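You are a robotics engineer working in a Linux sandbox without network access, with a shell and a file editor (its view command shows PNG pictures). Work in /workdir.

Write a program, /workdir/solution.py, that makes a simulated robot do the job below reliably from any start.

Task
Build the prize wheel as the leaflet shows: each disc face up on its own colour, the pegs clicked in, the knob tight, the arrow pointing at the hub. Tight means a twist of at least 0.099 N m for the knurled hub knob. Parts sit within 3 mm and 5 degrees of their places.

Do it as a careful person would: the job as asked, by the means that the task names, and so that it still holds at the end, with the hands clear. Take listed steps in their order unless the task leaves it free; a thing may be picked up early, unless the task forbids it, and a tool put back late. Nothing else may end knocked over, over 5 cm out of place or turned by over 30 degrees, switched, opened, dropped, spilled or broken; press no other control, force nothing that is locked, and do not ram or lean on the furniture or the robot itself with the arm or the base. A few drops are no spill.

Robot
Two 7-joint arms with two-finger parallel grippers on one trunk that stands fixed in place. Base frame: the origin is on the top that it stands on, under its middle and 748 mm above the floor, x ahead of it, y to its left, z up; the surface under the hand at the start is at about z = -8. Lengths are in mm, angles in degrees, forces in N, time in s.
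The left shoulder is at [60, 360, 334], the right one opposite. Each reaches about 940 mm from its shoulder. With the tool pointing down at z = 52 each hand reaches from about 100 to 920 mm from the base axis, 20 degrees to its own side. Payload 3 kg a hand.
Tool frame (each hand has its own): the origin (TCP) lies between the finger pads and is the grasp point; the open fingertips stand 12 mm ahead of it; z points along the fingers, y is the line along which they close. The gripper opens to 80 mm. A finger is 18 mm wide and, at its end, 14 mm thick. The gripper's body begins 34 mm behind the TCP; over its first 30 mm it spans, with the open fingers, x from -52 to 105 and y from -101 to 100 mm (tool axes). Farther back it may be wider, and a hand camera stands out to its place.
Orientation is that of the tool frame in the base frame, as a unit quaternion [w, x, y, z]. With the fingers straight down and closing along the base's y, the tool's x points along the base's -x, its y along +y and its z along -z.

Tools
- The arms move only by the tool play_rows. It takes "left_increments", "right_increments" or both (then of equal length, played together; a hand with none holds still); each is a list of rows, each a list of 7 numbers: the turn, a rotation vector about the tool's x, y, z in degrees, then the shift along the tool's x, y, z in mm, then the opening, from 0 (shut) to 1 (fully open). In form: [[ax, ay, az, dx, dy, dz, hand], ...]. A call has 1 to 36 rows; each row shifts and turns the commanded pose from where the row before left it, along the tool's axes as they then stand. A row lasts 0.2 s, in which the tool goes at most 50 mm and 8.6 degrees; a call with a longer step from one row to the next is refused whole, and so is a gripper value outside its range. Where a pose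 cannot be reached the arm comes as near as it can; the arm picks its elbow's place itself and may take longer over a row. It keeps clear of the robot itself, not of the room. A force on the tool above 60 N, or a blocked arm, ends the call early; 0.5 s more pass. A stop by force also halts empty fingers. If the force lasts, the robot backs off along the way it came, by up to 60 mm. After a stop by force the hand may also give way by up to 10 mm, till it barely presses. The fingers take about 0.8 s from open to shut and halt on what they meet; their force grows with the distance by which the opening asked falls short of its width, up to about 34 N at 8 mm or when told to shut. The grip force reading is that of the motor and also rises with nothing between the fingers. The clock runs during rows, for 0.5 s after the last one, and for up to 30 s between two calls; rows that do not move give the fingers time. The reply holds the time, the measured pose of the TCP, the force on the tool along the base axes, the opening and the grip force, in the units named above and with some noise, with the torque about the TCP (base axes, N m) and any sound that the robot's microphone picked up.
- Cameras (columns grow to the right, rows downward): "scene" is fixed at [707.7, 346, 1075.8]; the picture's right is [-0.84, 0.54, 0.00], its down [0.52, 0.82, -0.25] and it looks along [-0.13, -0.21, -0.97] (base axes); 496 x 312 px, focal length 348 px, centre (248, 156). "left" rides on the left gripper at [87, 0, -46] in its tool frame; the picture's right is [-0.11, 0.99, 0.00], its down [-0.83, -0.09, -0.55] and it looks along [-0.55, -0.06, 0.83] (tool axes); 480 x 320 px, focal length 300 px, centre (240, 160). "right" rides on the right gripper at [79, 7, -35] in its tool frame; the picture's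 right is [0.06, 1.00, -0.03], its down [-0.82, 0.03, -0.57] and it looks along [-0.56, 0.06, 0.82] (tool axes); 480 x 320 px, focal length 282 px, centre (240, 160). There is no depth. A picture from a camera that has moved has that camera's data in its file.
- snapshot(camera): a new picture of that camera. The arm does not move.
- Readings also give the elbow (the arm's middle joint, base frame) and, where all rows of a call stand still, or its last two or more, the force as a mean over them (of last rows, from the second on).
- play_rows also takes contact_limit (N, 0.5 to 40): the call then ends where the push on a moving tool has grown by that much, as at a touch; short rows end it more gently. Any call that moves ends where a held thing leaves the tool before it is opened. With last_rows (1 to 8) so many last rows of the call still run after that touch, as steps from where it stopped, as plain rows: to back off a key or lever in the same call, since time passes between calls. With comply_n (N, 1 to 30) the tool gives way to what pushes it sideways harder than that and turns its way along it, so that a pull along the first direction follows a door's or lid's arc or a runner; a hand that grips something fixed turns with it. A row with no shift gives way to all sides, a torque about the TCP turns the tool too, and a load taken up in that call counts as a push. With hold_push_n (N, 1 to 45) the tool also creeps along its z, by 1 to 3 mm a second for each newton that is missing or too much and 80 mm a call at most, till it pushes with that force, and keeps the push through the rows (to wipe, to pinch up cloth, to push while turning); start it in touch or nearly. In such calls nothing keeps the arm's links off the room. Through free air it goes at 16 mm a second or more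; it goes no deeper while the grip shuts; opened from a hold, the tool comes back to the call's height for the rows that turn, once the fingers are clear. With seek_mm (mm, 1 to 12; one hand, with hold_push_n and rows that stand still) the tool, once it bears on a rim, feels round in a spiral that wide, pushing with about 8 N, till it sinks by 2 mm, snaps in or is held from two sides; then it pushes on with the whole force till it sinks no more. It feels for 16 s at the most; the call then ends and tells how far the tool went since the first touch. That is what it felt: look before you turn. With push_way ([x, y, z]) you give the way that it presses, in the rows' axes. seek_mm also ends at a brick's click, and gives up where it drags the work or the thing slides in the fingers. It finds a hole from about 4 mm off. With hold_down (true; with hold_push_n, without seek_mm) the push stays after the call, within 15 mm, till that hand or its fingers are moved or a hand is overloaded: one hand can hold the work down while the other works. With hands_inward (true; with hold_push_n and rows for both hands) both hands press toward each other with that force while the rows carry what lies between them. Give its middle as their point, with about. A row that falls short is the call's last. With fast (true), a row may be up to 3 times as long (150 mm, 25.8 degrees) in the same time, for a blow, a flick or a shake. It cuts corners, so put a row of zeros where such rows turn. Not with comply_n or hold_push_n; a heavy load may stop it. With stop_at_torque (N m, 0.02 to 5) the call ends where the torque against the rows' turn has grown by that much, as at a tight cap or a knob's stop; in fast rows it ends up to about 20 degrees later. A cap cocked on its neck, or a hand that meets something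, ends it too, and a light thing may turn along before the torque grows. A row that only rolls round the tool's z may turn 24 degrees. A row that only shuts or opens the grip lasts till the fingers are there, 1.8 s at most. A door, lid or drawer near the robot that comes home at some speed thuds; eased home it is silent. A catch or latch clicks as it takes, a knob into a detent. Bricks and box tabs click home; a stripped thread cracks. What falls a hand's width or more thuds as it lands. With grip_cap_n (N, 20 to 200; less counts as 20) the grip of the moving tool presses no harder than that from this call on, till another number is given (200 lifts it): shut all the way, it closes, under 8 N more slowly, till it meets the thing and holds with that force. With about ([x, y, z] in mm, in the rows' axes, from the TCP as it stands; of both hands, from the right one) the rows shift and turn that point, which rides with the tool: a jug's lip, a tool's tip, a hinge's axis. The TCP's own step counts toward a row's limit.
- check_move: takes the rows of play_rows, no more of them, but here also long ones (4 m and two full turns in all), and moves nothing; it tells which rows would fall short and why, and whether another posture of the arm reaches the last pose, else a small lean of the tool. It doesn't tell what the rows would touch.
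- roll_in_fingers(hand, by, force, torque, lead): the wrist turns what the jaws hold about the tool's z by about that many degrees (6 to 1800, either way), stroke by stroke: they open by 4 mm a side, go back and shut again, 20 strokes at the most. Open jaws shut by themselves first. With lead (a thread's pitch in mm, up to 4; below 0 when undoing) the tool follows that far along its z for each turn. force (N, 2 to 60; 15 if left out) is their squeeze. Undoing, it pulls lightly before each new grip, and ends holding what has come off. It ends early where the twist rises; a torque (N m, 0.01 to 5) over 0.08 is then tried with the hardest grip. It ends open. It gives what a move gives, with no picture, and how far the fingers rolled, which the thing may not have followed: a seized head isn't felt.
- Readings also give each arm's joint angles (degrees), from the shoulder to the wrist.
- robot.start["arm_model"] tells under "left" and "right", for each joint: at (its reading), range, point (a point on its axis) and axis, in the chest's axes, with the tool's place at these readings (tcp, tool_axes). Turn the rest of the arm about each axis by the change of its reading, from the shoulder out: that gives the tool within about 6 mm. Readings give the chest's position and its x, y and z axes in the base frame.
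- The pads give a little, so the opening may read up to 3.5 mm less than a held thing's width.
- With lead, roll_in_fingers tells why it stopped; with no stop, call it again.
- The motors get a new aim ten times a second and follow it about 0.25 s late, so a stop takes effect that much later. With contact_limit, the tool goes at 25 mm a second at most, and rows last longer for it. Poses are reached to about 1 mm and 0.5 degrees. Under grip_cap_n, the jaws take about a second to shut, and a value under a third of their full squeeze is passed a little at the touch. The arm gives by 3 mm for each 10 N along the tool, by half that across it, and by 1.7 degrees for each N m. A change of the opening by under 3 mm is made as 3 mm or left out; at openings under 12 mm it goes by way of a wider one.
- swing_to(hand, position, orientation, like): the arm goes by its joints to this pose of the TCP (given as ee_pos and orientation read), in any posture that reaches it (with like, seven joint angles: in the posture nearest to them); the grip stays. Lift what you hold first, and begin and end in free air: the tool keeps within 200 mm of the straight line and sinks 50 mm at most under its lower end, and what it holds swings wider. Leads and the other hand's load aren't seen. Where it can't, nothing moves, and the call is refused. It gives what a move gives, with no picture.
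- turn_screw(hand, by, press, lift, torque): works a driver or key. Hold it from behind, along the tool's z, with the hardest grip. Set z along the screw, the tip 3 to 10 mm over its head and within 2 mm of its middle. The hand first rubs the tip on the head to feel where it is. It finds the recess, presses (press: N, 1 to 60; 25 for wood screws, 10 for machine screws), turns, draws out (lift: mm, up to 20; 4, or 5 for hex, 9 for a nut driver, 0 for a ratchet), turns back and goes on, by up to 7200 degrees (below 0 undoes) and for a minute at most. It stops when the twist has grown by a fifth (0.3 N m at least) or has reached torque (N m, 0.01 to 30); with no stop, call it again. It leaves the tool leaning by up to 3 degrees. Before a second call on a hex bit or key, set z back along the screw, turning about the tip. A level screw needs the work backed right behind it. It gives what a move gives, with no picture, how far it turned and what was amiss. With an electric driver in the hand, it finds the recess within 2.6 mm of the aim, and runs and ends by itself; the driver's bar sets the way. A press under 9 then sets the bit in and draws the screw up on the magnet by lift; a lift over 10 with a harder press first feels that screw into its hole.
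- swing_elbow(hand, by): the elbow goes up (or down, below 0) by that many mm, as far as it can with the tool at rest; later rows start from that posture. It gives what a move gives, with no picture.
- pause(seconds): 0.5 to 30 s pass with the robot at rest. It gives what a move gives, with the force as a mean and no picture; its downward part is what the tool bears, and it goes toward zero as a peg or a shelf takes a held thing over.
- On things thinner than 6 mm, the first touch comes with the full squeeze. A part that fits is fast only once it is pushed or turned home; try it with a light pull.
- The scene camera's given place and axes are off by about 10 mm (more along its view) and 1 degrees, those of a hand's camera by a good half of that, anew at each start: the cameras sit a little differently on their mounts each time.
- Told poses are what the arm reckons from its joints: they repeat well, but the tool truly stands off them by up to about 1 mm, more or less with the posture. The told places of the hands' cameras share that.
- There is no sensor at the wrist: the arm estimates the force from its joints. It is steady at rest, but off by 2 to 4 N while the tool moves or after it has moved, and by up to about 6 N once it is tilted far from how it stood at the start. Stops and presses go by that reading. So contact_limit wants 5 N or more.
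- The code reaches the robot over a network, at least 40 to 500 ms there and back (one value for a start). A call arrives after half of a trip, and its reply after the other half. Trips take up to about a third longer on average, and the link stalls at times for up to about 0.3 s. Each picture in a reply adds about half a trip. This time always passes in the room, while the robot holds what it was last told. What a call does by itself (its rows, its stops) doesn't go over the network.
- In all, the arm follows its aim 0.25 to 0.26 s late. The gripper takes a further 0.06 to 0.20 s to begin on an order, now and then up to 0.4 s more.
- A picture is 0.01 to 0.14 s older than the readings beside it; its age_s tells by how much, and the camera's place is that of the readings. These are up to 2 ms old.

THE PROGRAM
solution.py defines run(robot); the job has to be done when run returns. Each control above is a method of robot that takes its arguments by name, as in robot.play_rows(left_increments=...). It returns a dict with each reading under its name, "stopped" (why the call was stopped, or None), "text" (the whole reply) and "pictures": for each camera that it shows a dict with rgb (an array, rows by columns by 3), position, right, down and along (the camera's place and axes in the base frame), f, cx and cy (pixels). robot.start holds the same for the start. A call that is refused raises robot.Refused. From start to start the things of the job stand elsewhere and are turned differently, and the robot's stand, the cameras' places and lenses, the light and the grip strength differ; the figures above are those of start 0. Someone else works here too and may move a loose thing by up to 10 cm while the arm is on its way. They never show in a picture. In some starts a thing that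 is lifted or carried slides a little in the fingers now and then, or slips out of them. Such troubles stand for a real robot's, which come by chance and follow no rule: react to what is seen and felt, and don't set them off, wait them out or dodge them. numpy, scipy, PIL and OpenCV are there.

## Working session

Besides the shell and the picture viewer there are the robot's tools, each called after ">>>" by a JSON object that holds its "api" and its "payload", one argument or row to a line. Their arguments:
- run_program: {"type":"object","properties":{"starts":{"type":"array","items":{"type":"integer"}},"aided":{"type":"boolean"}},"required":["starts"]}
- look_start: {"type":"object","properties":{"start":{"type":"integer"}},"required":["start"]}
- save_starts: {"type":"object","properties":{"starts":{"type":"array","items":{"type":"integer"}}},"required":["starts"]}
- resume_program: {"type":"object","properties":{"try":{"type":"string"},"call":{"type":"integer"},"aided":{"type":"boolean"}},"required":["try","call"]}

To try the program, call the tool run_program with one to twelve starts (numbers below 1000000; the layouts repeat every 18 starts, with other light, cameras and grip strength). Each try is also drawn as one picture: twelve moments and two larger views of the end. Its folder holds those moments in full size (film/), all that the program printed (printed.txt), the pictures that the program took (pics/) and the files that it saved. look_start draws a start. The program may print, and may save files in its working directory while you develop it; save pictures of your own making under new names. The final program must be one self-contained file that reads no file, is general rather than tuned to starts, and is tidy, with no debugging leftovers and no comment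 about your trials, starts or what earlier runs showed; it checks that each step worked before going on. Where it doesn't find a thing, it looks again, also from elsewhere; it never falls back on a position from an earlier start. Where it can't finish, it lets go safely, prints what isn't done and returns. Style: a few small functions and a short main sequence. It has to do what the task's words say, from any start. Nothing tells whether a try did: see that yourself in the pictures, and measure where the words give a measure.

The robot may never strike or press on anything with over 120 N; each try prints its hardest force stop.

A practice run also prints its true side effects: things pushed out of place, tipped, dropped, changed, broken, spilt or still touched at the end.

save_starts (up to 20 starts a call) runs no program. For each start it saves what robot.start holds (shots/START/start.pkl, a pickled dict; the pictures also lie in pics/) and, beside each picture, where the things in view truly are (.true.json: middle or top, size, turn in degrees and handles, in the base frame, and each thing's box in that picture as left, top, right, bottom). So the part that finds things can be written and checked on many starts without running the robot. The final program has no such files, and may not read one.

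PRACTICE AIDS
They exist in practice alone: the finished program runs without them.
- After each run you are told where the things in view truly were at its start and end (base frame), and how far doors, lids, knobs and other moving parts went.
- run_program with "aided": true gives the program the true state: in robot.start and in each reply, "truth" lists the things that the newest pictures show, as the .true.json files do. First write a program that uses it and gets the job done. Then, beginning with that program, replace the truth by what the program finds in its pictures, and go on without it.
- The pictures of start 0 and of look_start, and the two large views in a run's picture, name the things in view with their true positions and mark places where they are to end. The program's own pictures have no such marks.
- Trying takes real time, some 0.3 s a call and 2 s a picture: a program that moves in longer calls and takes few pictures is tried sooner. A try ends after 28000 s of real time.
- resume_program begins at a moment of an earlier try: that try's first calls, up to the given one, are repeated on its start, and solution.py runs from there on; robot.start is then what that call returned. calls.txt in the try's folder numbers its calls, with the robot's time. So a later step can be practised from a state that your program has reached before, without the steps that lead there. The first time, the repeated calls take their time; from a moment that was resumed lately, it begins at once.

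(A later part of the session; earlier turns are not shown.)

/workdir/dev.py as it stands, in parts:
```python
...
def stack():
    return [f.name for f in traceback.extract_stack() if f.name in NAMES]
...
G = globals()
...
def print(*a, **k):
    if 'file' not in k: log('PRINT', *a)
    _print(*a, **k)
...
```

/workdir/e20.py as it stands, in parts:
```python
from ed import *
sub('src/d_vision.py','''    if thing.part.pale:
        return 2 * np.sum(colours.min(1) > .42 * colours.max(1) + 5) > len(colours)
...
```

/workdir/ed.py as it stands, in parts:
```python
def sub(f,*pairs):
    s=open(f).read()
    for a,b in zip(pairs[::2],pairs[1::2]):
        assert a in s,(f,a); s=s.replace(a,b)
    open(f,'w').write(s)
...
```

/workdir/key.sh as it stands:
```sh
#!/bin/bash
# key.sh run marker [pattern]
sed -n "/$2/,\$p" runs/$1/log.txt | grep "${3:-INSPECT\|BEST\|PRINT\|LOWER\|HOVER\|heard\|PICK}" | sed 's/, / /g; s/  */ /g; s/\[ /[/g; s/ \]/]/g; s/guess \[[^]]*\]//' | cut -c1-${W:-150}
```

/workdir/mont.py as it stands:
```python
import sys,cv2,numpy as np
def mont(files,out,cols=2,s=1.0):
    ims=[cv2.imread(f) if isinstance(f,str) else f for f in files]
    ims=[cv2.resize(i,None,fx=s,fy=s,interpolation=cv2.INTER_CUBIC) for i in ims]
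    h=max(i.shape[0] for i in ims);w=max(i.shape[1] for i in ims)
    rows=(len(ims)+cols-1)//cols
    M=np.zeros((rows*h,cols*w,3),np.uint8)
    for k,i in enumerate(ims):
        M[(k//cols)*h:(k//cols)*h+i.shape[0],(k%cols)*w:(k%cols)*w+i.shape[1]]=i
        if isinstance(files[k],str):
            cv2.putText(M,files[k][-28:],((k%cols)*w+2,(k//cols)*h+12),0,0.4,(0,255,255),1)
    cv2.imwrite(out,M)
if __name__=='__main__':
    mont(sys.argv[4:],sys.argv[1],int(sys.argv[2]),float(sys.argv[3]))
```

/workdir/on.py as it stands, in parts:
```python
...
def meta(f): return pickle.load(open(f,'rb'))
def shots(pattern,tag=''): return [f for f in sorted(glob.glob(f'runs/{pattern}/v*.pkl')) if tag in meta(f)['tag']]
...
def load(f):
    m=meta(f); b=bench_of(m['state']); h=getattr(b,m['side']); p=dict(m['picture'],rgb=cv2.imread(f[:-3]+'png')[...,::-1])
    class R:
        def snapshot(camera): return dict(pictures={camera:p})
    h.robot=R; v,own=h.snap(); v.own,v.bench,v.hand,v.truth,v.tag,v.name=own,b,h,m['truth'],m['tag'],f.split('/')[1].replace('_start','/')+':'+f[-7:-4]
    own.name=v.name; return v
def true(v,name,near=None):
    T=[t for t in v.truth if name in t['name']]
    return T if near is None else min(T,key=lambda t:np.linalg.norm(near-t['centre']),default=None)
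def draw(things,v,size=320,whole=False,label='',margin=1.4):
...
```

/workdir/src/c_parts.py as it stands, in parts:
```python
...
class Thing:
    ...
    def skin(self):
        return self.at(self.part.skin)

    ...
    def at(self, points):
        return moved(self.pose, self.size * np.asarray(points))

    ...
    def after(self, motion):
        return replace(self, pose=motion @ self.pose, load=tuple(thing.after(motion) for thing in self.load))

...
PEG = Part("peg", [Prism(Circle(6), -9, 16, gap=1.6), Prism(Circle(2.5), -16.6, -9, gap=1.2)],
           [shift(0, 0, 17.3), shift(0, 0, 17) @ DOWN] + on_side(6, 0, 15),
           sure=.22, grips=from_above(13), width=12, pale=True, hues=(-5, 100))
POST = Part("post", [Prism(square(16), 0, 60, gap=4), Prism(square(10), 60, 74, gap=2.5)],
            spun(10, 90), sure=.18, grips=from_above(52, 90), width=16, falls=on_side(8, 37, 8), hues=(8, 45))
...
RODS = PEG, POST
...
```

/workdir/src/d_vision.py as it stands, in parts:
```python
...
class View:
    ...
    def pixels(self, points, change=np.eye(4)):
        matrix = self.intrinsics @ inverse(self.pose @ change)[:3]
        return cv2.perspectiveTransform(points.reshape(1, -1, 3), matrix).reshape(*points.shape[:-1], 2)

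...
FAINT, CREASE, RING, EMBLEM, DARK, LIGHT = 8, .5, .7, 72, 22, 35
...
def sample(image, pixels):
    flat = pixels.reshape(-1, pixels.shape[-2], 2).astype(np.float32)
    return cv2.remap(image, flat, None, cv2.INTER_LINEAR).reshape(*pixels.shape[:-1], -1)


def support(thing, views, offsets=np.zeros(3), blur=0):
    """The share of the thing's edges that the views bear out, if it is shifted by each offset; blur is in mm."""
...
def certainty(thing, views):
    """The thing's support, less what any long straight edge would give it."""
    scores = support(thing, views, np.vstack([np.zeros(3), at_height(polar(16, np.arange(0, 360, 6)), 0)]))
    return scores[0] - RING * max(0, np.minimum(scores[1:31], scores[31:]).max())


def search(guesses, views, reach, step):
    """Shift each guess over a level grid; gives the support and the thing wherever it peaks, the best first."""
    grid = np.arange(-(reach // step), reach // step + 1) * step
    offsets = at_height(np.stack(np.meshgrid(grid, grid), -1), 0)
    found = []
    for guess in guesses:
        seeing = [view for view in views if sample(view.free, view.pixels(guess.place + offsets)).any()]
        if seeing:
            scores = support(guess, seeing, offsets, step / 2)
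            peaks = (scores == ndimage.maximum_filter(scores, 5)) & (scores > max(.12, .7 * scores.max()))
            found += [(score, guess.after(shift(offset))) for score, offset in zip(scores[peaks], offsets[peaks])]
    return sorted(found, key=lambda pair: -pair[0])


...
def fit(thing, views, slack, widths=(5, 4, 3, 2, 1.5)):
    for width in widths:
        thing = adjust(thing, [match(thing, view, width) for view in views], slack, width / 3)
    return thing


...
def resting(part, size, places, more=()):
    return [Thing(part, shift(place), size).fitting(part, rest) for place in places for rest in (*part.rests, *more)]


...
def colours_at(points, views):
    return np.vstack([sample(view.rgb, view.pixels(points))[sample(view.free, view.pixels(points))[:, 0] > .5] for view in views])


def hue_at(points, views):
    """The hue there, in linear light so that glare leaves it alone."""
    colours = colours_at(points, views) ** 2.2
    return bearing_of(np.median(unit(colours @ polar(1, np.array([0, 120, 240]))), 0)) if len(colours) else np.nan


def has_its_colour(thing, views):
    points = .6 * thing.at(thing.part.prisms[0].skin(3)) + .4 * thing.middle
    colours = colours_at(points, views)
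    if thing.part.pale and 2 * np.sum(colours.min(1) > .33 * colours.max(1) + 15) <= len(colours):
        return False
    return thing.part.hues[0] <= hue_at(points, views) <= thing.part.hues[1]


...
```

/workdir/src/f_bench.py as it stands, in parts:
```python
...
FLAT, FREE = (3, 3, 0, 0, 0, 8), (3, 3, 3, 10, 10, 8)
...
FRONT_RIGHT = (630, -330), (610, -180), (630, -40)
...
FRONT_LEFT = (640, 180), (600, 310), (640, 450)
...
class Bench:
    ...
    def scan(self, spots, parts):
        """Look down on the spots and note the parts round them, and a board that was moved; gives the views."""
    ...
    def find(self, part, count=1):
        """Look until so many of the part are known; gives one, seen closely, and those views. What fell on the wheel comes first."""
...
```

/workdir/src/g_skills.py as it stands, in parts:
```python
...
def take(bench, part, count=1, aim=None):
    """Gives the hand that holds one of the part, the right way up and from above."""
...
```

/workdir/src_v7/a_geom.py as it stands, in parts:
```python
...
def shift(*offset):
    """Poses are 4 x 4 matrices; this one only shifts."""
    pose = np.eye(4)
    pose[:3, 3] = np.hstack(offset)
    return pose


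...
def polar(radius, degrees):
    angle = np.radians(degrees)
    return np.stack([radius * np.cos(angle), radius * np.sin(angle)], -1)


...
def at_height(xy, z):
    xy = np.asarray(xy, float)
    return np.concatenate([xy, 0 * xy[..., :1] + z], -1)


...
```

>>> {"api": "run_program", "payload": {
  "starts": [79,80,81,82,83,84,85,86],
  "aided": true
}}

```text
start 79: the program ran to its end; ended at 2712 s after 1189 calls; force stops 0; side effects: none; picture: runs/038_start79/film.png
truly, at the start (base frame, mm): prize wheel stand middle [475.0, 27.0, 36.0], turned 83.0 degrees; nylon bearing middle [654.0, -231.0, 17.0], turned 113.0 degrees; six-colour prize wheel middle [463.0, -303.0, 29.0], turned -30.0 degrees; red prize disc middle [365.0, 312.0, 7.0], turned 111.0 degrees; yellow prize disc middle [582.0, 384.0, 18.0], turned -125.0 degrees; green prize disc middle [469.0, 194.0, 18.0], turned 130.0 degrees; orange prize disc middle [415.0, 434.0, 13.0], turned 149.0 degrees; blue prize disc middle [519.0, 248.0, 18.0], turned -90.0 degrees; purple prize disc middle [513.0, 308.0, 18.0], turned -102.0 degrees; pointer post middle [618.0, -388.0, 47.0], turned -118.0 degrees; arrow pointer middle [728.0, 372.0, 17.0], turned 129.0 degrees; rim peg middle [615.0, 162.0, 5.0], turned 89.0 degrees; rim peg middle [572.0, 226.0, 17.0], turned 153.0 degrees; rim peg middle [657.0, 279.0, 17.0], turned 129.0 degrees; rim peg middle [655.0, 166.0, 10.0], turned -136.0 degrees; rim peg middle [721.0, 257.0, 17.0], turned -161.0 degrees
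truly, at the end (base frame, mm): prize wheel stand middle [474.0, 28.0, 36.0], turned 83.0 degrees; six-colour prize wheel middle [474.0, 27.0, 47.0], turned 42.0 degrees; red prize disc middle [521.0, 69.0, 45.0], turned 169.0 degrees; yellow prize disc middle [462.0, 88.0, 45.0], turned -128.0 degrees; green prize disc middle [415.0, 47.0, 45.0], turned 126.0 degrees; orange prize disc middle [428.0, -14.0, 45.0], turned 65.0 degrees; blue prize disc middle [487.0, -33.0, 45.0], turned -170.0 degrees; purple prize disc middle [533.0, 8.0, 45.0], turned -136.0 degrees; pointer post middle [618.0, -388.0, 47.0], turned -119.0 degrees; arrow pointer middle [728.0, 372.0, 17.0], turned 129.0 degrees; rim peg middle [413.0, 96.0, 55.0], turned 24.0 degrees; rim peg middle [503.0, 115.0, 55.0], turned 174.0 degrees; rim peg middle [384.0, 9.0, 55.0], turned 115.0 degrees; knurled hub knob middle [474.0, 28.0, 74.0], turned 145.0 degrees; yellow station plug middle [501.0, 512.0, 5.0], turned 86.0 degrees; purple station plug middle [443.0, 567.0, 5.0], turned 134.0 degrees
Mishap: the fingers met something beside the peg
Mishap: the fingers met something beside the peg
Mishap: the fingers met something beside the peg
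Mishap: the fingers met something beside the peg
Mishap: the fingers met something beside the peg
Mishap: no post is to be seen
Mishap: the post is no longer where it was
Mishap: no post is to be seen
Mishap: no post is to be seen
Not done: post, arrow, disc, peg
end 2712.1 calls 1189 pics 351 MB 273

start 80: the program ran to its end; ended at 1374 s after 760 calls; force stops 0; side effects: none; picture: runs/038_start80/film.png
truly, at the start (base frame, mm): prize wheel stand middle [530.0, 57.0, 35.0], turned 85.0 degrees; nylon bearing middle [631.0, -199.0, 14.0], turned -14.0 degrees; six-colour prize wheel middle [465.0, -234.0, 27.0], turned 145.0 degrees; red prize disc middle [366.0, 385.0, 10.0], turned -40.0 degrees; yellow prize disc middle [522.0, 328.0, 16.0], turned -147.0 degrees; green prize disc middle [354.0, 206.0, 3.0], turned 64.0 degrees; orange prize disc middle [378.0, 463.0, 11.0], turned -122.0 degrees; blue prize disc middle [490.0, 238.0, 16.0], turned -137.0 degrees; purple prize disc middle [512.0, 434.0, 16.0], turned -19.0 degrees; pointer post middle [618.0, -351.0, 47.0], turned 65.0 degrees; arrow pointer middle [593.0, 450.0, 14.0], turned 105.0 degrees; rim peg middle [636.0, 187.0, 1.0], turned 61.0 degrees; rim peg middle [555.0, 274.0, 14.0], turned 130.0 degrees; rim peg middle [619.0, 322.0, 14.0], turned -154.0 degrees; rim peg middle [652.0, 251.0, 26.0], turned -125.0 degrees; rim peg middle [701.0, 249.0, 14.0], turned 131.0 degrees
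truly, at the end (base frame, mm): prize wheel stand middle [531.0, 56.0, 35.0], turned 85.0 degrees; six-colour prize wheel middle [531.0, 55.0, 47.0], turned -127.0 degrees; red prize disc middle [491.0, 1.0, 45.0], turned -111.0 degrees; yellow prize disc middle [557.0, -7.0, 45.0], turned 165.0 degrees; green prize disc middle [598.0, 47.0, 45.0], turned 42.0 degrees; orange prize disc middle [572.0, 109.0, 45.0], turned -10.0 degrees; blue prize disc middle [505.0, 117.0, 45.0], turned -113.0 degrees; purple prize disc middle [464.0, 63.0, 45.0], turned -56.0 degrees; pointer post middle [436.0, 168.0, 55.0], turned 130.0 degrees; arrow pointer middle [443.0, 161.0, 85.0], turned 131.0 degrees; rim peg middle [611.0, -5.0, 56.0], turned 7.0 degrees; rim peg middle [440.0, 17.0, 56.0], turned 127.0 degrees; rim peg middle [623.0, 94.0, 56.0], turned 128.0 degrees; rim peg middle [519.0, -43.0, 56.0], turned 134.0 degrees; rim peg middle [543.0, 154.0, 56.0], turned 158.0 degrees; rim peg middle [452.0, 115.0, 56.0], turned -142.0 degrees
Mishap: the disc is no longer where it was
end 1373.5 calls 760 pics 165 MB 260

start 81: the program ran to its end; ended at 2186 s after 940 calls; force stops 0; side effects: none; picture: runs/038_start81/film.png
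truly, at the start (base frame, mm): prize wheel stand middle [525.0, 63.0, 28.0], turned 71.0 degrees; nylon bearing middle [593.0, -189.0, 10.0], turned -74.0 degrees; six-colour prize wheel middle [450.0, -188.0, 21.0], turned -19.0 degrees; red prize disc middle [492.0, 341.0, 11.0], turned -90.0 degrees; yellow prize disc middle [510.0, 451.0, 11.0], turned -11.0 degrees; green prize disc middle [443.0, 246.0, 11.0], turned -21.0 degrees; orange prize disc middle [388.0, 420.0, 11.0], turned 161.0 degrees; blue prize disc middle [427.0, 335.0, 11.0], turned -135.0 degrees; purple prize disc middle [508.0, 247.0, 11.0], turned 9.0 degrees; pointer post middle [541.0, -348.0, 39.0], turned -54.0 degrees; arrow pointer middle [260.0, 348.0, -2.0], turned 42.0 degrees; rim peg middle [605.0, 214.0, -2.0], turned -39.0 degrees; rim peg middle [631.0, 312.0, 10.0], turned 81.0 degrees; rim peg middle [574.0, 395.0, 20.0], turned 169.0 degrees; rim peg middle [703.0, 246.0, -2.0], turned 115.0 degrees; rim peg middle [714.0, 302.0, -2.0], turned -85.0 degrees
truly, at the end (base frame, mm): prize wheel stand middle [528.0, 60.0, 28.0], turned 64.0 degrees; six-colour prize wheel middle [528.0, 60.0, 39.0], turned 79.0 degrees; red prize disc middle [539.0, 119.0, 37.0], turned -71.0 degrees; yellow prize disc middle [482.0, 99.0, 37.0], turned -22.0 degrees; green prize disc middle [471.0, 40.0, 37.0], turned 71.0 degrees; orange prize disc middle [516.0, 1.0, 37.0], turned 104.0 degrees; blue prize disc middle [573.0, 20.0, 37.0], turned -129.0 degrees; purple prize disc middle [585.0, 79.0, 37.0], turned -48.0 degrees; pointer post middle [486.0, 184.0, 46.0], turned 19.0 degrees; arrow pointer middle [489.0, 175.0, 73.0], turned 108.0 degrees; rim peg middle [441.0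, 77.0, 46.0], turned 93.0 degrees; rim peg middle [615.0, 43.0, 47.0], turned 96.0 degrees; rim peg middle [470.0, -7.0, 47.0], turned -141.0 degrees; rim peg middle [586.0, 126.0, 47.0], turned 139.0 degrees; rim peg middle [499.0, 143.0, 47.0], turned 167.0 degrees; rim peg middle [557.0, -24.0, 47.0], turned -146.0 degrees
Mishap: the disc is no longer where it was
Mishap: no peg is to be seen
end 2186.0 calls 940 pics 254 MB 258

start 82: the program ran to its end; ended at 1167 s after 697 calls; force stops 1, the hardest at 60 N; side effects: none; picture: runs/038_start82/film.png
truly, at the start (base frame, mm): prize wheel stand middle [425.0, 25.0, 28.0], turned 90.0 degrees; nylon bearing middle [559.0, -182.0, 9.0], turned 42.0 degrees; six-colour prize wheel middle [423.0, -260.0, 21.0], turned 166.0 degrees; red prize disc middle [273.0, 377.0, -1.0], turned 154.0 degrees; yellow prize disc middle [444.0, 268.0, 11.0], turned -22.0 degrees; green prize disc middle [447.0, 345.0, 11.0], turned -170.0 degrees; orange prize disc middle [361.0, 254.0, 11.0], turned -13.0 degrees; blue prize disc middle [470.0, 482.0, 8.0], turned -104.0 degrees; purple prize disc middle [385.0, 404.0, 11.0], turned 11.0 degrees; pointer post middle [578.0, -333.0, 38.0], turned 18.0 degrees; arrow pointer middle [515.0, 411.0, 9.0], turned -143.0 degrees; rim peg middle [511.0, 261.0, 9.0], turned -141.0 degrees; rim peg middle [537.0, 313.0, 20.0], turned -72.0 degrees; rim peg middle [566.0, 381.0, 20.0], turned 92.0 degrees; rim peg middle [599.0, 298.0, 9.0], turned 93.0 degrees; rim peg middle [585.0, 336.0, 9.0], turned 164.0 degrees
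truly, at the end (base frame, mm): prize wheel stand middle [424.0, 23.0, 28.0], turned 90.0 degrees; six-colour prize wheel middle [424.0, 23.0, 38.0], turned -134.0 degrees; red prize disc middle [382.0, -20.0, 36.0], turned 80.0 degrees; yellow prize disc middle [441.0, -35.0, 36.0], turned -67.0 degrees; green prize disc middle [482.0, 9.0, 36.0], turned -167.0 degrees; orange prize disc middle [466.0, 66.0, 36.0], turned 17.0 degrees; blue prize disc middle [407.0, 81.0, 36.0], turned 126.0 degrees; purple prize disc middle [365.0, 37.0, 36.0], turned -168.0 degrees; pointer post middle [331.0, 116.0, 45.0], turned 135.0 degrees; arrow pointer middle [338.0, 109.0, 72.0], turned 136.0 degrees; rim peg middle [509.0, 48.0, 46.0], turned 92.0 degrees; rim peg middle [360.0, 85.0, 46.0], turned -117.0 degrees; rim peg middle [488.0, -38.0, 46.0], turned 47.0 degrees; rim peg middle [403.0, -63.0, 46.0], turned 152.0 degrees; rim peg middle [445.0, 109.0, 46.0], turned 155.0 degrees; rim peg middle [339.0, -1.0, 46.0], turned -89.0 degrees
end 1167.3 calls 697 pics 153 MB 263

start 83: the program ran to its end; ended at 1328 s after 701 calls; force stops 0; side effects: none; picture: runs/038_start83/film.png
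truly, at the start (base frame, mm): prize wheel stand middle [522.0, 20.0, 31.0], turned 92.0 degrees; nylon bearing middle [721.0, -185.0, 11.0], turned -76.0 degrees; six-colour prize wheel middle [508.0, -258.0, 23.0], turned -30.0 degrees; red prize disc middle [332.0, 324.0, 0.0], turned -120.0 degrees; yellow prize disc middle [433.0, 231.0, 13.0], turned -135.0 degrees; green prize disc middle [460.0, 421.0, 13.0], turned -151.0 degrees; orange prize disc middle [354.0, 438.0, 11.0], turned -20.0 degrees; blue prize disc middle [503.0, 255.0, 13.0], turned -149.0 degrees; purple prize disc middle [483.0, 343.0, 13.0], turned 180.0 degrees; pointer post middle [680.0, -337.0, 43.0], turned -160.0 degrees; arrow pointer middle [624.0, 539.0, -2.0], turned 10.0 degrees; rim peg middle [536.0, 190.0, -2.0], turned 22.0 degrees; rim peg middle [601.0, 263.0, 11.0], turned 100.0 degrees; rim peg middle [632.0, 356.0, 11.0], turned -2.0 degrees; rim peg middle [685.0, 181.0, -2.0], turned -97.0 degrees; rim peg middle [635.0, 277.0, 22.0], turned -75.0 degrees
truly, at the end (base frame, mm): prize wheel stand middle [522.0, 19.0, 31.0], turned 92.0 degrees; six-colour prize wheel middle [522.0, 19.0, 43.0], turned 3.0 degrees; red prize disc middle [588.0, 23.0, 41.0], turned -147.0 degrees; yellow prize disc middle [552.0, 79.0, 41.0], turned -103.0 degrees; green prize disc middle [485.0, 75.0, 41.0], turned -162.0 degrees; orange prize disc middle [455.0, 16.0, 41.0], turned -105.0 degrees; blue prize disc middle [491.0, -40.0, 41.0], turned -131.0 degrees; purple prize disc middle [558.0, -37.0, 41.0], turned 153.0 degrees; pointer post middle [416.0, 118.0, 51.0], turned -133.0 degrees; arrow pointer middle [423.0, 111.0, 81.0], turned 137.0 degrees; rim peg middle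 [434.0, 64.0, 52.0], turned -132.0 degrees; rim peg middle [527.0, -79.0, 52.0], turned -162.0 degrees; rim peg middle [604.0, 73.0, 52.0], turned -41.0 degrees; rim peg middle [516.0, 117.0, 52.0], turned -178.0 degrees; rim peg middle [609.0, -25.0, 52.0], turned -102.0 degrees; rim peg middle [439.0, -34.0, 52.0], turned 133.0 degrees
end 1327.7 calls 701 pics 155 MB 263

start 84: the program ran to its end; ended at 1393 s after 723 calls; force stops 0; side effects: none; picture: runs/038_start84/film.png
truly, at the start (base frame, mm): prize wheel stand middle [473.0, 20.0, 31.0], turned 74.0 degrees; nylon bearing middle [561.0, -207.0, 13.0], turned 102.0 degrees; six-colour prize wheel middle [426.0, -292.0, 24.0], turned 36.0 degrees; red prize disc middle [352.0, 271.0, 15.0], turned -168.0 degrees; yellow prize disc middle [446.0, 416.0, 15.0], turned 50.0 degrees; green prize disc middle [365.0, 346.0, 15.0], turned -30.0 degrees; orange prize disc middle [370.0, 408.0, 15.0], turned -126.0 degrees; blue prize disc middle [473.0, 323.0, 15.0], turned 81.0 degrees; purple prize disc middle [441.0, 257.0, 15.0], turned 7.0 degrees; pointer post middle [601.0, -328.0, 42.0], turned 28.0 degrees; arrow pointer middle [548.0, 432.0, 13.0], turned 131.0 degrees; rim peg middle [577.0, 172.0, 2.0], turned -25.0 degrees; rim peg middle [512.0, 268.0, 13.0], turned 56.0 degrees; rim peg middle [569.0, 370.0, 13.0], turned 129.0 degrees; rim peg middle [653.0, 152.0, 2.0], turned 145.0 degrees; rim peg middle [618.0, 277.0, 13.0], turned -128.0 degrees
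truly, at the end (base frame, mm): prize wheel stand middle [472.0, 20.0, 31.0], turned 74.0 degrees; six-colour prize wheel middle [472.0, 19.0, 42.0], turned 105.0 degrees; red prize disc middle [457.0, 77.0, 40.0], turned -123.0 degrees; yellow prize disc middle [414.0, 35.0, 40.0], turned 50.0 degrees; green prize disc middle [429.0, -23.0, 40.0], turned -151.0 degrees; orange prize disc middle [487.0, -38.0, 40.0], turned -172.0 degrees; blue prize disc middle [530.0, 4.0, 40.0], turned 80.0 degrees; purple prize disc middle [514.0, 62.0, 40.0], turned 7.0 degrees; pointer post middle [408.0, 133.0, 49.0], turned 29.0 degrees; arrow pointer middle [413.0, 125.0, 76.0], turned 120.0 degrees; rim peg middle [449.0, -66.0, 50.0], turned 170.0 degrees; rim peg middle [534.0, -43.0, 50.0], turned -120.0 degrees; rim peg middle [557.0, 42.0, 50.0], turned 119.0 degrees; rim peg middle [386.0, -3.0, 50.0], turned 104.0 degrees; rim peg middle [409.0, 82.0, 50.0], turned -152.0 degrees; rim peg middle [495.0, 104.0, 50.0], turned 121.0 degrees
end 1392.8 calls 723 pics 153 MB 253

start 85: the program ran to its end; ended at 1179 s after 682 calls; force stops 0; side effects: none; picture: runs/038_start85/film.png
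truly, at the start (base frame, mm): prize wheel stand middle [486.0, 77.0, 28.0], turned 76.0 degrees; nylon bearing middle [672.0, -53.0, -3.0], turned 29.0 degrees; six-colour prize wheel middle [462.0, -256.0, 20.0], turned -28.0 degrees; red prize disc middle [393.0, 282.0, 10.0], turned -140.0 degrees; yellow prize disc middle [478.0, 466.0, 10.0], turned 22.0 degrees; green prize disc middle [406.0, 370.0, 10.0], turned 70.0 degrees; orange prize disc middle [388.0, 447.0, 10.0], turned 62.0 degrees; blue prize disc middle [511.0, 287.0, 10.0], turned -126.0 degrees; purple prize disc middle [480.0, 396.0, 10.0], turned -76.0 degrees; pointer post middle [624.0, -325.0, 39.0], turned -90.0 degrees; arrow pointer middle [636.0, 535.0, -3.0], turned -25.0 degrees; rim peg middle [548.0, 213.0, -3.0], turned 120.0 degrees; rim peg middle [591.0, 344.0, 19.0], turned 151.0 degrees; rim peg middle [575.0, 394.0, 19.0], turned 149.0 degrees; rim peg middle [665.0, 161.0, -3.0], turned -38.0 degrees; rim peg middle [631.0, 339.0, 9.0], turned 45.0 degrees
truly, at the end (base frame, mm): prize wheel stand middle [485.0, 77.0, 28.0], turned 76.0 degrees; six-colour prize wheel middle [485.0, 77.0, 39.0], turned 62.0 degrees; red prize disc middle [514.0, 132.0, 36.0], turned -78.0 degrees; yellow prize disc middle [452.0, 129.0, 36.0], turned 9.0 degrees; green prize disc middle [423.0, 74.0, 36.0], turned -122.0 degrees; orange prize disc middle [456.0, 22.0, 36.0], turned -53.0 degrees; blue prize disc middle [519.0, 24.0, 36.0], turned 175.0 degrees; purple prize disc middle [548.0, 79.0, 36.0], turned -76.0 degrees; pointer post middle [416.0, 193.0, 46.0], turned -59.0 degrees; arrow pointer middle [421.0, 185.0, 74.0], turned 121.0 degrees; rim peg middle [481.0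, 168.0, 47.0], turned 133.0 degrees; rim peg middle [489.0, -14.0, 47.0], turned 64.0 degrees; rim peg middle [566.0, 34.0, 47.0], turned 121.0 degrees; rim peg middle [562.0, 126.0, 47.0], turned 81.0 degrees; rim peg middle [408.0, 28.0, 47.0], turned 138.0 degrees; rim peg middle [404.0, 119.0, 47.0], turned -103.0 degrees
end 1179.4 calls 682 pics 158 MB 267

start 86: the program ran to its end; ended at 1322 s after 677 calls; force stops 0; side effects: none; picture: runs/038_start86/film.png
truly, at the start (base frame, mm): prize wheel stand middle [488.0, 36.0, 37.0], turned 79.0 degrees; nylon bearing middle [628.0, -220.0, 18.0], turned -22.0 degrees; six-colour prize wheel middle [477.0, -269.0, 30.0], turned -10.0 degrees; red prize disc middle [539.0, 280.0, 19.0], turned 40.0 degrees; yellow prize disc middle [437.0, 217.0, 19.0], turned -123.0 degrees; green prize disc middle [437.0, 313.0, 19.0], turned -64.0 degrees; orange prize disc middle [356.0, 414.0, 7.0], turned -15.0 degrees; blue prize disc middle [546.0, 438.0, 14.0], turned -139.0 degrees; purple prize disc middle [499.0, 219.0, 19.0], turned -99.0 degrees; pointer post middle [628.0, -365.0, 48.0], turned -54.0 degrees; arrow pointer middle [692.0, 408.0, 18.0], turned -106.0 degrees; rim peg middle [592.0, 234.0, 18.0], turned 139.0 degrees; rim peg middle [622.0, 273.0, 29.0], turned -162.0 degrees; rim peg middle [617.0, 302.0, 29.0], turned 45.0 degrees; rim peg middle [699.0, 180.0, 18.0], turned 101.0 degrees; rim peg middle [722.0, 266.0, 18.0], turned -65.0 degrees
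truly, at the end (base frame, mm): prize wheel stand middle [481.0, 32.0, 37.0], turned 79.0 degrees; six-colour prize wheel middle [481.0, 31.0, 48.0], turned -23.0 degrees; red prize disc middle [539.0, 7.0, 46.0], turned 38.0 degrees; yellow prize disc middle [531.0, 70.0, 46.0], turned -160.0 degrees; green prize disc middle [473.0, 94.0, 46.0], turned -132.0 degrees; orange prize disc middle [422.0, 56.0, 46.0], turned 97.0 degrees; blue prize disc middle [430.0, -7.0, 46.0], turned 165.0 degrees; purple prize disc middle [488.0, -31.0, 46.0], turned 148.0 degrees; pointer post middle [405.0, 146.0, 55.0], turned -56.0 degrees; arrow pointer middle [410.0, 138.0, 84.0], turned 124.0 degrees; rim peg middle [424.0, 105.0, 57.0], turned -128.0 degrees; rim peg middle [445.0, -54.0, 56.0], turned -93.0 degrees; rim peg middle [388.0, 19.0, 56.0], turned 54.0 degrees; rim peg middle [516.0, 117.0, 56.0], turned 139.0 degrees; rim peg middle [573.0, 43.0, 56.0], turned 83.0 degrees; rim peg middle [537.0, -42.0, 56.0], turned -127.0 degrees
Mishap: the stand is no longer where it was
Mishap: the disc is no longer where it was
end 1322.0 calls 677 pics 159 MB 258
```

```bash
cd /workdir; W=165 ./key.sh 038_start79 "= pegs_are_in" "INSPECT\|BEST\|PRINT\|grasp.feel.*TOUCH" | grep -v None | sed 's/ q \[[^]]*\]//' | uniq | tail -32; grep "post \[" runs/038_start79/log.txt | head -5 | cut -c1-130; grep "INSPECT guess \[ *6[01][0-9.]* *-3" runs/038_start79/log.txt | cut -c1-100; echo; grep "INSPECT\|PRINT" runs/038_start81/log.txt | sed -n '/peg/,$p' | sed 's/  */ /g' | awk '/None/{ if ($(NF-2)<0.24) next } {print}' | cut -c1-140
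```

```text
 493 934.1 INSPECT  0.34 -> peg [615.7 162.4 4.9] tilt 90 ERR [0.7 0.4 -0.1] true tilt 90 rim pe c 0.31
 493 934.1 BEST_GRIP [616.7 158.5 12.7] x [-0.2 1. -0.] open 39 crowd 1.5 z [-0. -0. -1.]
 499 945.0 l grasp.feel_to 6 [616.7 157.6 24.6] F [0.5 1.0 -0.1] w 39.1 {'stopped': 'TOUCH'}
 499 945.0 PRINT Mishap: the fingers met something beside the peg
 514 976.9 INSPECT  0.32 -> peg [714.7 310.2 17.7] tilt 90 ERR [0.7 0.2 0.7] true tilt 90 rim pe c 0.37
 514 976.9 BEST_GRIP [722.2 312. 25.5] x [1. 0.2 -0.] open 22 crowd 0.3 z [-0. -0. -1.]
 566 1055.0 INSPECT  0.31 -> peg [658.9 278.9 16.9] tilt 90 ERR [1.9 -0.1 -0.1] true tilt 90 rim pe c 0.33
 566 1055.0 BEST_GRIP [653.1 274. 24.7] x [-0.8 -0.6 -0.] open 16 crowd 2.6 z [0. 0. -1.]
 619 1134.3 INSPECT  0.30 -> peg [616.8 161.8 4.9] tilt 90 ERR [1.8 -0.2 -0.1] true tilt 90 rim pe c 0.29
 619 1134.3 BEST_GRIP [617.1 161.8 12.7] x [0.2 1. -0.] open 39 crowd 1.0 z [-0. -0. -1.]
 625 1144.8 l grasp.feel_to 6 [617.1 161.6 25.8] F [-0.7 1.4 3.5] w 38.8 {'stopped': 'TOUCH'}
 625 1144.8 PRINT Mishap: the fingers met something beside the peg
 642 1182.8 INSPECT  0.35 -> peg [615.8 162.3 4.9] tilt 90 ERR [0.8 0.3 -0.1] true tilt 90 rim pe c 0.30
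 642 1182.8 BEST_GRIP [616.8 158.4 12.7] x [-0.2 1. -0.] open 39 crowd 1.5 z [-0. -0. -1.]
 648 1193.9 l grasp.feel_to 6 [618.0 157.9 24.3] F [-0.1 0.8 1.3] w 39.1 {'stopped': 'TOUCH'}
 648 1193.9 PRINT Mishap: the fingers met something beside the peg
 711 1333.6 INSPECT  0.28 -> peg [615.4 161.4 4.9] tilt 90 ERR [0.4 -0.6 -0.1] true tilt 90 rim pe c 0.27
 711 1333.6 BEST_GRIP [612.9 153.9 12.7] x [0.3 0.9 -0.] open 40 crowd 1.0 z [-0. -0. -1.]
 728 1365.9 INSPECT  1.00 -> peg [633. 93.3 4.9] tilt 90 ERR [1. 0.3 -0.1] true tilt 90 rim pe c 0.31
 728 1365.9 BEST_GRIP [625.6 94.7 12.7] x [-1. 0.2 -0.] open 22 crowd 1.3 z [0. -0. -1.]
 795 1495.4 INSPECT  0.19 -> peg [657. 164.9 10.1] tilt 107 ERR [1. -0.1 0.1] true tilt 111 rim pe c 0.27
 795 1495.4 BEST_GRIP [654.3 154.7 15.] x [0.2 0.9 0.3] open 17 crowd 0.7 z [0.1 0.3 -1.]
 812 1524.9 INSPECT  1.00 -> peg [631.6 81.6 4.9] tilt 90 ERR [1.6 -0.4 -0.1] true tilt 90 rim pe c 0.32
 812 1524.9 BEST_GRIP [624.3 83.7 12.7] x [-1. 0.3 -0.] open 22 crowd 1.4 z [0. -0. -1.]
 946 1896.3 PRINT Mishap: no post is to be seen
 977 1977.4 INSPECT  0.14 -> post [431.2 353.5 11.7] tilt 93 ERR [-183.5 777.7 -37.3] true tilt 0 pointe c 0.18
 977 1977.4 BEST_GRIP [433.8 382.9 17.9] x [-0.1 -1. 0.1] open 26 crowd 15.1 z [-0. -0.1 -1.]
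 979 1981.1 PRINT Mishap: the post is no longer where it was
1073 2300.1 PRINT Mishap: no post is to be seen
1187 2705.4 PRINT Mishap: no post is to be seen
1188 2708.6 PRINT Not done: post arrow disc peg
1189 2712.1 PRINT end 2712.1 calls 1189 pics 351 MB 273
        0.21 hue 17 post [569.8 -35.   45.5] tilt 90 ERR [-42.8 388.9  -1.5] true tilt 0 pointe
        0.19 hue 19 post [516.6 -94.   45.5] tilt 90 ERR [-137.1  300.5   -1.5] true tilt 0 pointe
        0.22 hue 17 post [765.2 343.1  18.9] tilt 90 ERR [149.2 767.4 -28.1] true tilt 0 pointe
        0.20 hue 22 post [446.2 520.8  18.9] tilt 90 ERR [-135.5  911.2  -28.1] true tilt 0 pointe
 977 1977.4 INSPECT guess [438.8 429.6   6.9] 0.14 -> post [431.2 353.5  11.7] tilt 93 ERR [-183.5  777.7  -37.3] true tilt 0 poin

 344 828.0 INSPECT guess [627.6 437.8 10.1] 0.38 -> peg [627.3 436.8 10.1] tilt 90 ERR [ 0.3 -0.2 0.1] true tilt 90 rim pe c 0.34
 391 920.7 INSPECT guess [574.4 395.3 20.8] 0.37 -> peg [574.2 394.9 20.8] tilt 0 ERR [ 0.2 -0.1 0.8] true tilt 0 rim pe c 0.31
 421 975.6 INSPECT guess [631.6 311.3 10.1] 0.31 -> peg [630.7 313.2 10.6] tilt 89 ERR [0.7 0.2 0.6] true tilt 90 rim pe c 0.36
 475 1075.9 INSPECT guess [605.2 213.9 -1.4] 0.31 -> peg [605.3 214.1 -1.4] tilt 90 ERR [0.3 0.1 0.6] true tilt 90 rim pe c 0.34
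 492 1114.6 INSPECT guess [560.7 299.7 9.8] 1.00 -> peg [561.4 299.2 10.1] tilt 90 ERR [-0.6 -0.8 0.1] true tilt 90 rim pe c 0.37
 542 1210.1 INSPECT guess [702.8 245.2 -1.4] 0.26 -> peg [703. 245.6 -1.4] tilt 90 ERR [ 0. -0.4 0.6] true tilt 90 rim pe c 0.29
 613 1368.7 INSPECT guess [376.3 24. 10.1] 0.28 -> None 
 680 1564.0 INSPECT guess [613.5 51.6 59.4] 0.33 -> None 
 685 1577.5 INSPECT guess [767.7 376.9 -1.4] 0.25 -> None 
 721 1665.6 INSPECT guess [437.8 89.1 59.4] 0.35 -> None 
 725 1677.3 INSPECT guess [309.1 582.7 10.1] 0.24 -> None 
 737 1707.3 PRINT Mishap: no peg is to be seen
 752 1747.5 INSPECT guess [434.7 88.8 59.4] 0.29 -> None 
 770 1800.8 INSPECT guess [438. 89.1 59.4] 0.33 -> None 
 774 1813.3 INSPECT guess [280.3 586.4 -1.4] 0.26 -> None 
 794 1875.9 INSPECT guess [714.3 301. -1.4] 0.23 -> peg [714.6 301.6 -1.4] tilt 90 ERR [ 0.6 -0.4 0.6] true tilt 90 rim pe c 0.30
 811 1912.9 INSPECT guess [640.3 200.5 -1.4] 1.00 -> peg [639.8 203.6 -1.4] tilt 90 ERR [-0.2 -0.4 0.6] true tilt 90 rim pe c 0.26
 874 2045.2 INSPECT guess [ 541.3 -348.5 4.4] 0.31 -> post [ 540. -348.3 4.4] tilt 0 ERR [-1. -0.3 0.4] true tilt 0 pointe c 0.31
 910 2123.6 INSPECT guess [267.6 353.9 -7.1] 0.48 -> arrow [267.5 353.9 -7.1] tilt 0 ERR [ 0.9 -0.1 0.6] true tilt 0 arrow c 0.32
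 940 2186.0 PRINT end 2186.0 calls 940 pics 254 MB 258
```

```bash
cd /workdir && cat > t69.py <<'E'
from on import *
ims=[]
def probe(run,tag,part,place,lvl,maxn=3):
    F=shots(run,tag); n=0
    for i in range(0,len(F),3):
        views=[load(f) for f in F[i:i+3]]; b=views[-1].bench
        p=np.r_[place,b.table+lvl*b.size]
        seeing=[v for v in views if sample(v.free,v.pixels(p[None]+[0,0,20]))[0,0]>.5]
        if not seeing: continue
        r=search(resting(part,b.size,[p]),views,10,2.5)[:1]
        if r:
            t=fit(r[0][1],views,FLAT); pts=.6*t.at(t.part.prisms[0].skin(3))+.4*t.middle
            print(views[0].name,len(seeing),t.place,f'{r[0][0]:.2f} c {certainty(t,views):.2f}',has_its_colour(t,views),hue_at(pts,views).round(),np.median(colours_at(pts,views),0).round(),[round(float(support(t,[v])),2) for v in seeing])
        else: t=resting(part,b.size,[p])[0]; print(views[0].name,len(seeing),'nothing')
        n+=1
        if n<=maxn: ims.append(draw([t],seeing[0],260,True))
probe('038_start79','scan.look',POST,(618,-388),12.2)
probe('038_start81','scan.look',PEG,(714,302),0)
cv2.imwrite('/tmp/m.png',np.vstack([np.hstack(ims[:3]),np.hstack(ims[3:6])]))
E
./py t69.py
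```

```text
038/79:006 2 [ 617.25 -386.29   11.03] 0.18 c 0.16 True 15.0 [136.  80.  41.] [0.26, 0.01]
038/79:221 1 [ 616.44 -385.79   11.03] 0.15 c 0.17 True 15.0 [129.  76.  39.] [0.27]
038/79:287 1 [ 625.77 -393.12   11.03] 0.34 c 0.16 True 15.0 [126.  74.  35.] [0.35]
038/79:290 2 [ 615.66 -385.67   11.03] 0.17 c 0.16 True 15.0 [129.  77.  39.] [0.28, 0.04]
038/79:319 1 [ 617.47 -386.48   11.03] 0.18 c 0.12 True 15.0 [150.  89.  45.] [0.22]
038/81:034 3 [714.46 300.59  -1.44] 0.21 c 0.21 True 31.0 [212. 182. 140.] [0.28, 0.24, 0.22]
038/81:163 3 [714.78 300.58  -1.44] 0.21 c 0.19 True 31.0 [198. 169. 131.] [0.2, 0.21, 0.26]
038/81:217 2 [714.29 301.03  -1.44] 0.24 c 0.23 True 31.0 [207. 176. 136.] [0.26, 0.28]
```

View /tmp/m.png

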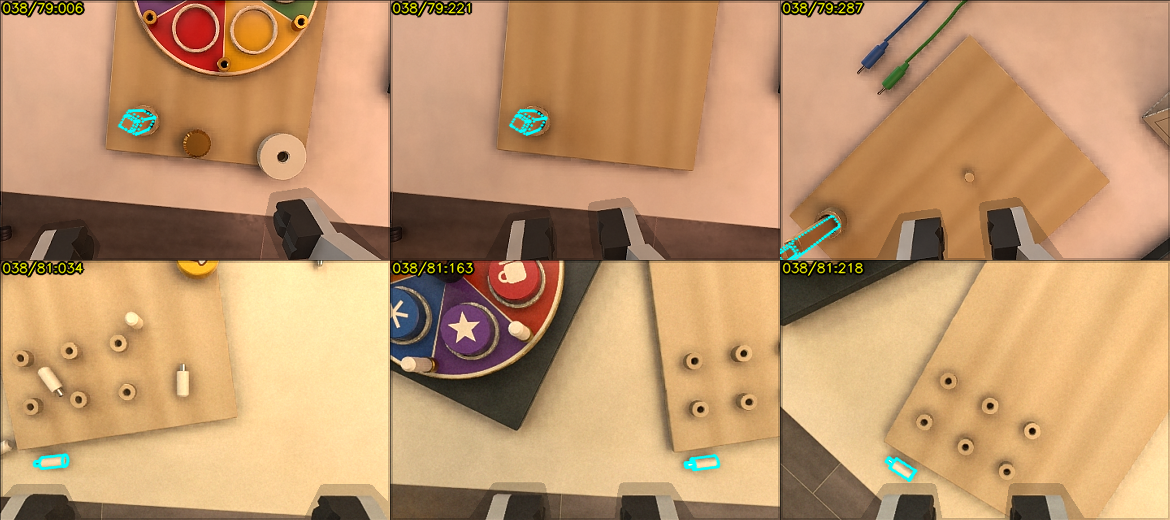

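```bash
cd /workdir && cat > t70.py <<'E'
from on import *
import collections
mode=sys.argv[1]; old_search=search
def search2(guesses, views, reach, step):
    rim=int(16/step)+1
    grid = np.arange(-(reach // step)-rim, reach // step + 1+rim) * step
    offsets = at_height(np.stack(np.meshgrid(grid, grid), -1), 0)
    ring=np.unique(np.rint(polar(16/step,np.arange(0,180,4))).astype(int),axis=0)
    found = []
    for guess in guesses:
        seeing = [view for view in views if sample(view.free, view.pixels(guess.place + offsets)).any()]
        if seeing:
            scores = support(guess, seeing, offsets, step / 2)
            scores=scores-RING*np.max([np.minimum(np.roll(scores,d,(0,1)),np.roll(scores,-d,(0,1))) for d in ring],0).clip(0)
            scores=scores[rim:-rim,rim:-rim]
            peaks = (scores == ndimage.maximum_filter(scores, 5)) & (scores > max(.08, .7 * scores.max()))
            found += [(score, guess.after(shift(offset))) for score, offset in zip(scores[peaks], offsets[rim:-rim,rim:-rim][peaks])]
    return sorted(found, key=lambda pair: -pair[0])
if mode=='new': search=search2
S=collections.defaultdict(list); T=collections.Counter(); G=collections.defaultdict(list)
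for run in sorted(glob.glob('runs/03[458]*')):
    run=run[5:]
    for tag,sl,spots,part,name in (('measure_wheel.scan',slice(0,3),FRONT_RIGHT,POST,'pointer post'),('survey_left.scan',slice(3,6),FRONT_LEFT,PEG,'rim peg')):
        F=shots(run,tag)[sl]
        if len(F)<3: continue
        views=[load(f) for f in F]; b=views[-1].bench; it=iter(views); b.look=lambda *a: next(it)
        t0=time.process_time(); b.scan(spots,[part]); T[name]+=time.process_time()-t0
        found=[t for t in b.loose if t.part is part]; tr={tuple(t['centre']) for v in views for t in true(v,name)}
        for c in tr:
            s=max([t.score for t in found if np.linalg.norm((t.middle-c)[:2])<15],default=0); S[name].append(s)
            if s<.2: print(run,name,c,round(s,2))
        G[name]+=[t.score for t in found if all(np.linalg.norm((t.middle-c)[:2])>15 for c in tr) and t.score<.25]
for k in S: print(k,len(S[k]),np.percentile(S[k],[0,5,20,50]),'ghosts',len(G[k]),np.percentile(G[k]+[0],[50,90]),'cpu',round(T[k]))
E
(timeout 570 ./py t70.py old > /tmp/a.txt 2>&1 &  timeout 570 ./py t70.py new > /tmp/b.txt 2>&1; wait); cat /tmp/a.txt; echo; cat /tmp/b.txt
```

```text
034_start61 pointer post (618.0, -388.0, 47.0) 0.17
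034_start61 rim peg (649.0, 166.0, 10.0) 0.18
034_start69 rim peg (538.0, 246.0, 16.0) 0
034_start69 rim peg (646.0, 332.0, 16.0) 0.19
034_start69 rim peg (694.0, 312.0, 16.0) 0.2
035_start73 pointer post (598.0, -398.0, 43.0) 0.15
038_start79 pointer post (618.0, -388.0, 47.0) 0.18
038_start79 rim peg (655.0, 166.0, 10.0) 0
038_start81 rim peg (714.0, 302.0, -2.0) 0
pointer post 28 [0.15 0.17 0.22 0.26] ghosts 16 [0.14 0.16] cpu 194
rim peg 166 [0.   0.23 0.29 0.34] ghosts 77 [0.18 0.22] cpu 355

034_start61 pointer post (618.0, -388.0, 47.0) 0.17
034_start61 rim peg (649.0, 166.0, 10.0) 0.18
034_start69 rim peg (538.0, 246.0, 16.0) 0
034_start69 rim peg (646.0, 332.0, 16.0) 0.19
034_start69 rim peg (694.0, 312.0, 16.0) 0.2
035_start73 pointer post (598.0, -398.0, 43.0) 0.15
038_start79 pointer post (618.0, -388.0, 47.0) 0.18
038_start79 rim peg (655.0, 166.0, 10.0) 0
038_start81 rim peg (714.0, 302.0, -2.0) 0
pointer post 28 [0.15 0.17 0.22 0.26] ghosts 16 [0.14 0.16] cpu 192
rim peg 166 [0.   0.23 0.29 0.34] ghosts 77 [0.18 0.22] cpu 363
```

```bash
cd /workdir && sed -i "s/^if mode=='new': search=search2/import on\nif mode=='new': on.search=search2/; s/it=iter(views);/it=iter(views); b.missed={POST};/; s/sorted(glob.glob('runs\/03\[458\]\*'))/[r for r in sorted(glob.glob('runs\/03[458]*')) if r[-2:] in '61 69 73 79 81 60 66 75 84'.split()]/" t70.py && (timeout 570 ./py t70.py old > /tmp/a.txt 2>&1 &  timeout 570 ./py t70.py new > /tmp/b.txt 2>&1; wait); cat /tmp/a.txt; echo; cat /tmp/b.txt
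```

```text
034_start60 pointer post (673.0, -270.0, 44.0) 0
034_start61 pointer post (618.0, -388.0, 47.0) 0
034_start61 rim peg (649.0, 166.0, 10.0) 0.18
034_start66 pointer post (601.0, -328.0, 42.0) 0
034_start69 pointer post (622.0, -280.0, 47.0) 0
034_start69 rim peg (538.0, 246.0, 16.0) 0
034_start69 rim peg (646.0, 332.0, 16.0) 0.19
034_start69 rim peg (694.0, 312.0, 16.0) 0.2
035_start73 pointer post (598.0, -398.0, 43.0) 0
038_start79 pointer post (618.0, -388.0, 47.0) 0
038_start79 rim peg (655.0, 166.0, 10.0) 0
038_start81 rim peg (714.0, 302.0, -2.0) 0
038_start84 pointer post (601.0, -328.0, 42.0) 0
pointer post 9 [0. 0. 0. 0.] ghosts 24 [0.16 0.2 ] cpu 305
rim peg 53 [0.   0.11 0.27 0.32] ghosts 28 [0.18 0.23] cpu 126
```

```bash
cd /workdir; cat > e25.py <<'E'
from ed import *
sub('src/d_vision.py','''def search(guesses''','''def less_ridges(scores, step):
    """The same for a grid of supports."""
    ways = np.unique(np.rint(polar(16 / step, np.arange(0, 180, 4))), axis=0)
    sides = [[ndimage.shift(scores, sign * way, order=0, cval=np.nan) for way in ways] for sign in (1, -1)]
    return scores - RING * np.fmax.reduce(np.fmin(*sides), initial=0)


def search(guesses''','''            peaks = (scores == ndimage.maximum_filter(scores, 5)) & (scores > max(.12, .7 * scores.max()))
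''','''            if guess.part in RODS and reach > 32:
                scores = less_ridges(scores, step)
            peaks = (scores == ndimage.maximum_filter(scores, 5)) & (scores > max(.09, .7 * scores.max()))
''')
E
./py e25.py; sed -i "s/'61 69 73 79 81 60 66 75 84'.split()/sys.argv[2:]/" t70.py; (timeout 570 ./py t70.py old 61 69 73 79 81 > /tmp/a.txt 2>&1 &  timeout 570 ./py t70.py old 60 66 75 84 > /tmp/b.txt 2>&1; wait); cat /tmp/a.txt; echo; cat /tmp/b.txt
```

```text
034_start61 pointer post (618.0, -388.0, 47.0) 0.17
034_start61 rim peg (649.0, 166.0, 10.0) 0.18
034_start69 rim peg (538.0, 246.0, 16.0) 0.18
034_start69 rim peg (646.0, 332.0, 16.0) 0.19
034_start69 rim peg (694.0, 312.0, 16.0) 0.2
035_start73 pointer post (598.0, -398.0, 43.0) 0.15
038_start79 pointer post (618.0, -388.0, 47.0) 0.17
038_start79 rim peg (655.0, 166.0, 10.0) 0.18
pointer post 5 [0.15 0.15 0.16 0.17] ghosts 22 [0.15 0.18] cpu 189
rim peg 30 [0.18 0.18 0.21 0.32] ghosts 25 [0.18 0.24] cpu 77

pointer post 4 [0.22 0.23 0.25 0.27] ghosts 20 [0.16 0.2 ] cpu 148
rim peg 23 [0.25 0.28 0.3  0.33] ghosts 5 [0.17 0.19] cpu 59
```

```bash
cd /workdir && cat > t71.py <<'E'
from on import *
F=shots('038_start79','screw_knob.take.find.look_round')[:2]
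views=[load(f) for f in F]; b=views[1].bench
p=[t for t in b.loose if t.part is POST]
print([(t.place,t.score,certainty(t,views),certainty(fit(t,views,FLAT),views)) for t in p])
ims=[draw(p[:1],v,260,True) for v in views]
F=[f for f in shots('038_start79','place_peg.take') if 491<=meta(f)['state']['call']<=496]
for f in F[-2:]:
    v=load(f); ims.append(draw([v.bench.fixed['left board']]+[t for t in v.bench.loose if t.part is PEG],v,260,True))
cv2.imwrite('/tmp/m.png',np.vstack([np.hstack(ims[:2]),np.hstack(ims[2:4])]))
E
./py t71.py
```

```text
[(array([ 618.19, -389.55,   -0.96]), 0.1757261634888099, np.float64(-0.004487389601274212), np.float64(0.09125243562053104)), (array([ 551.22, -261.68,   11.03]), 0.14037386263247376, np.float64(0.0013432639357892008), np.float64(0.00517270029777107))]
```

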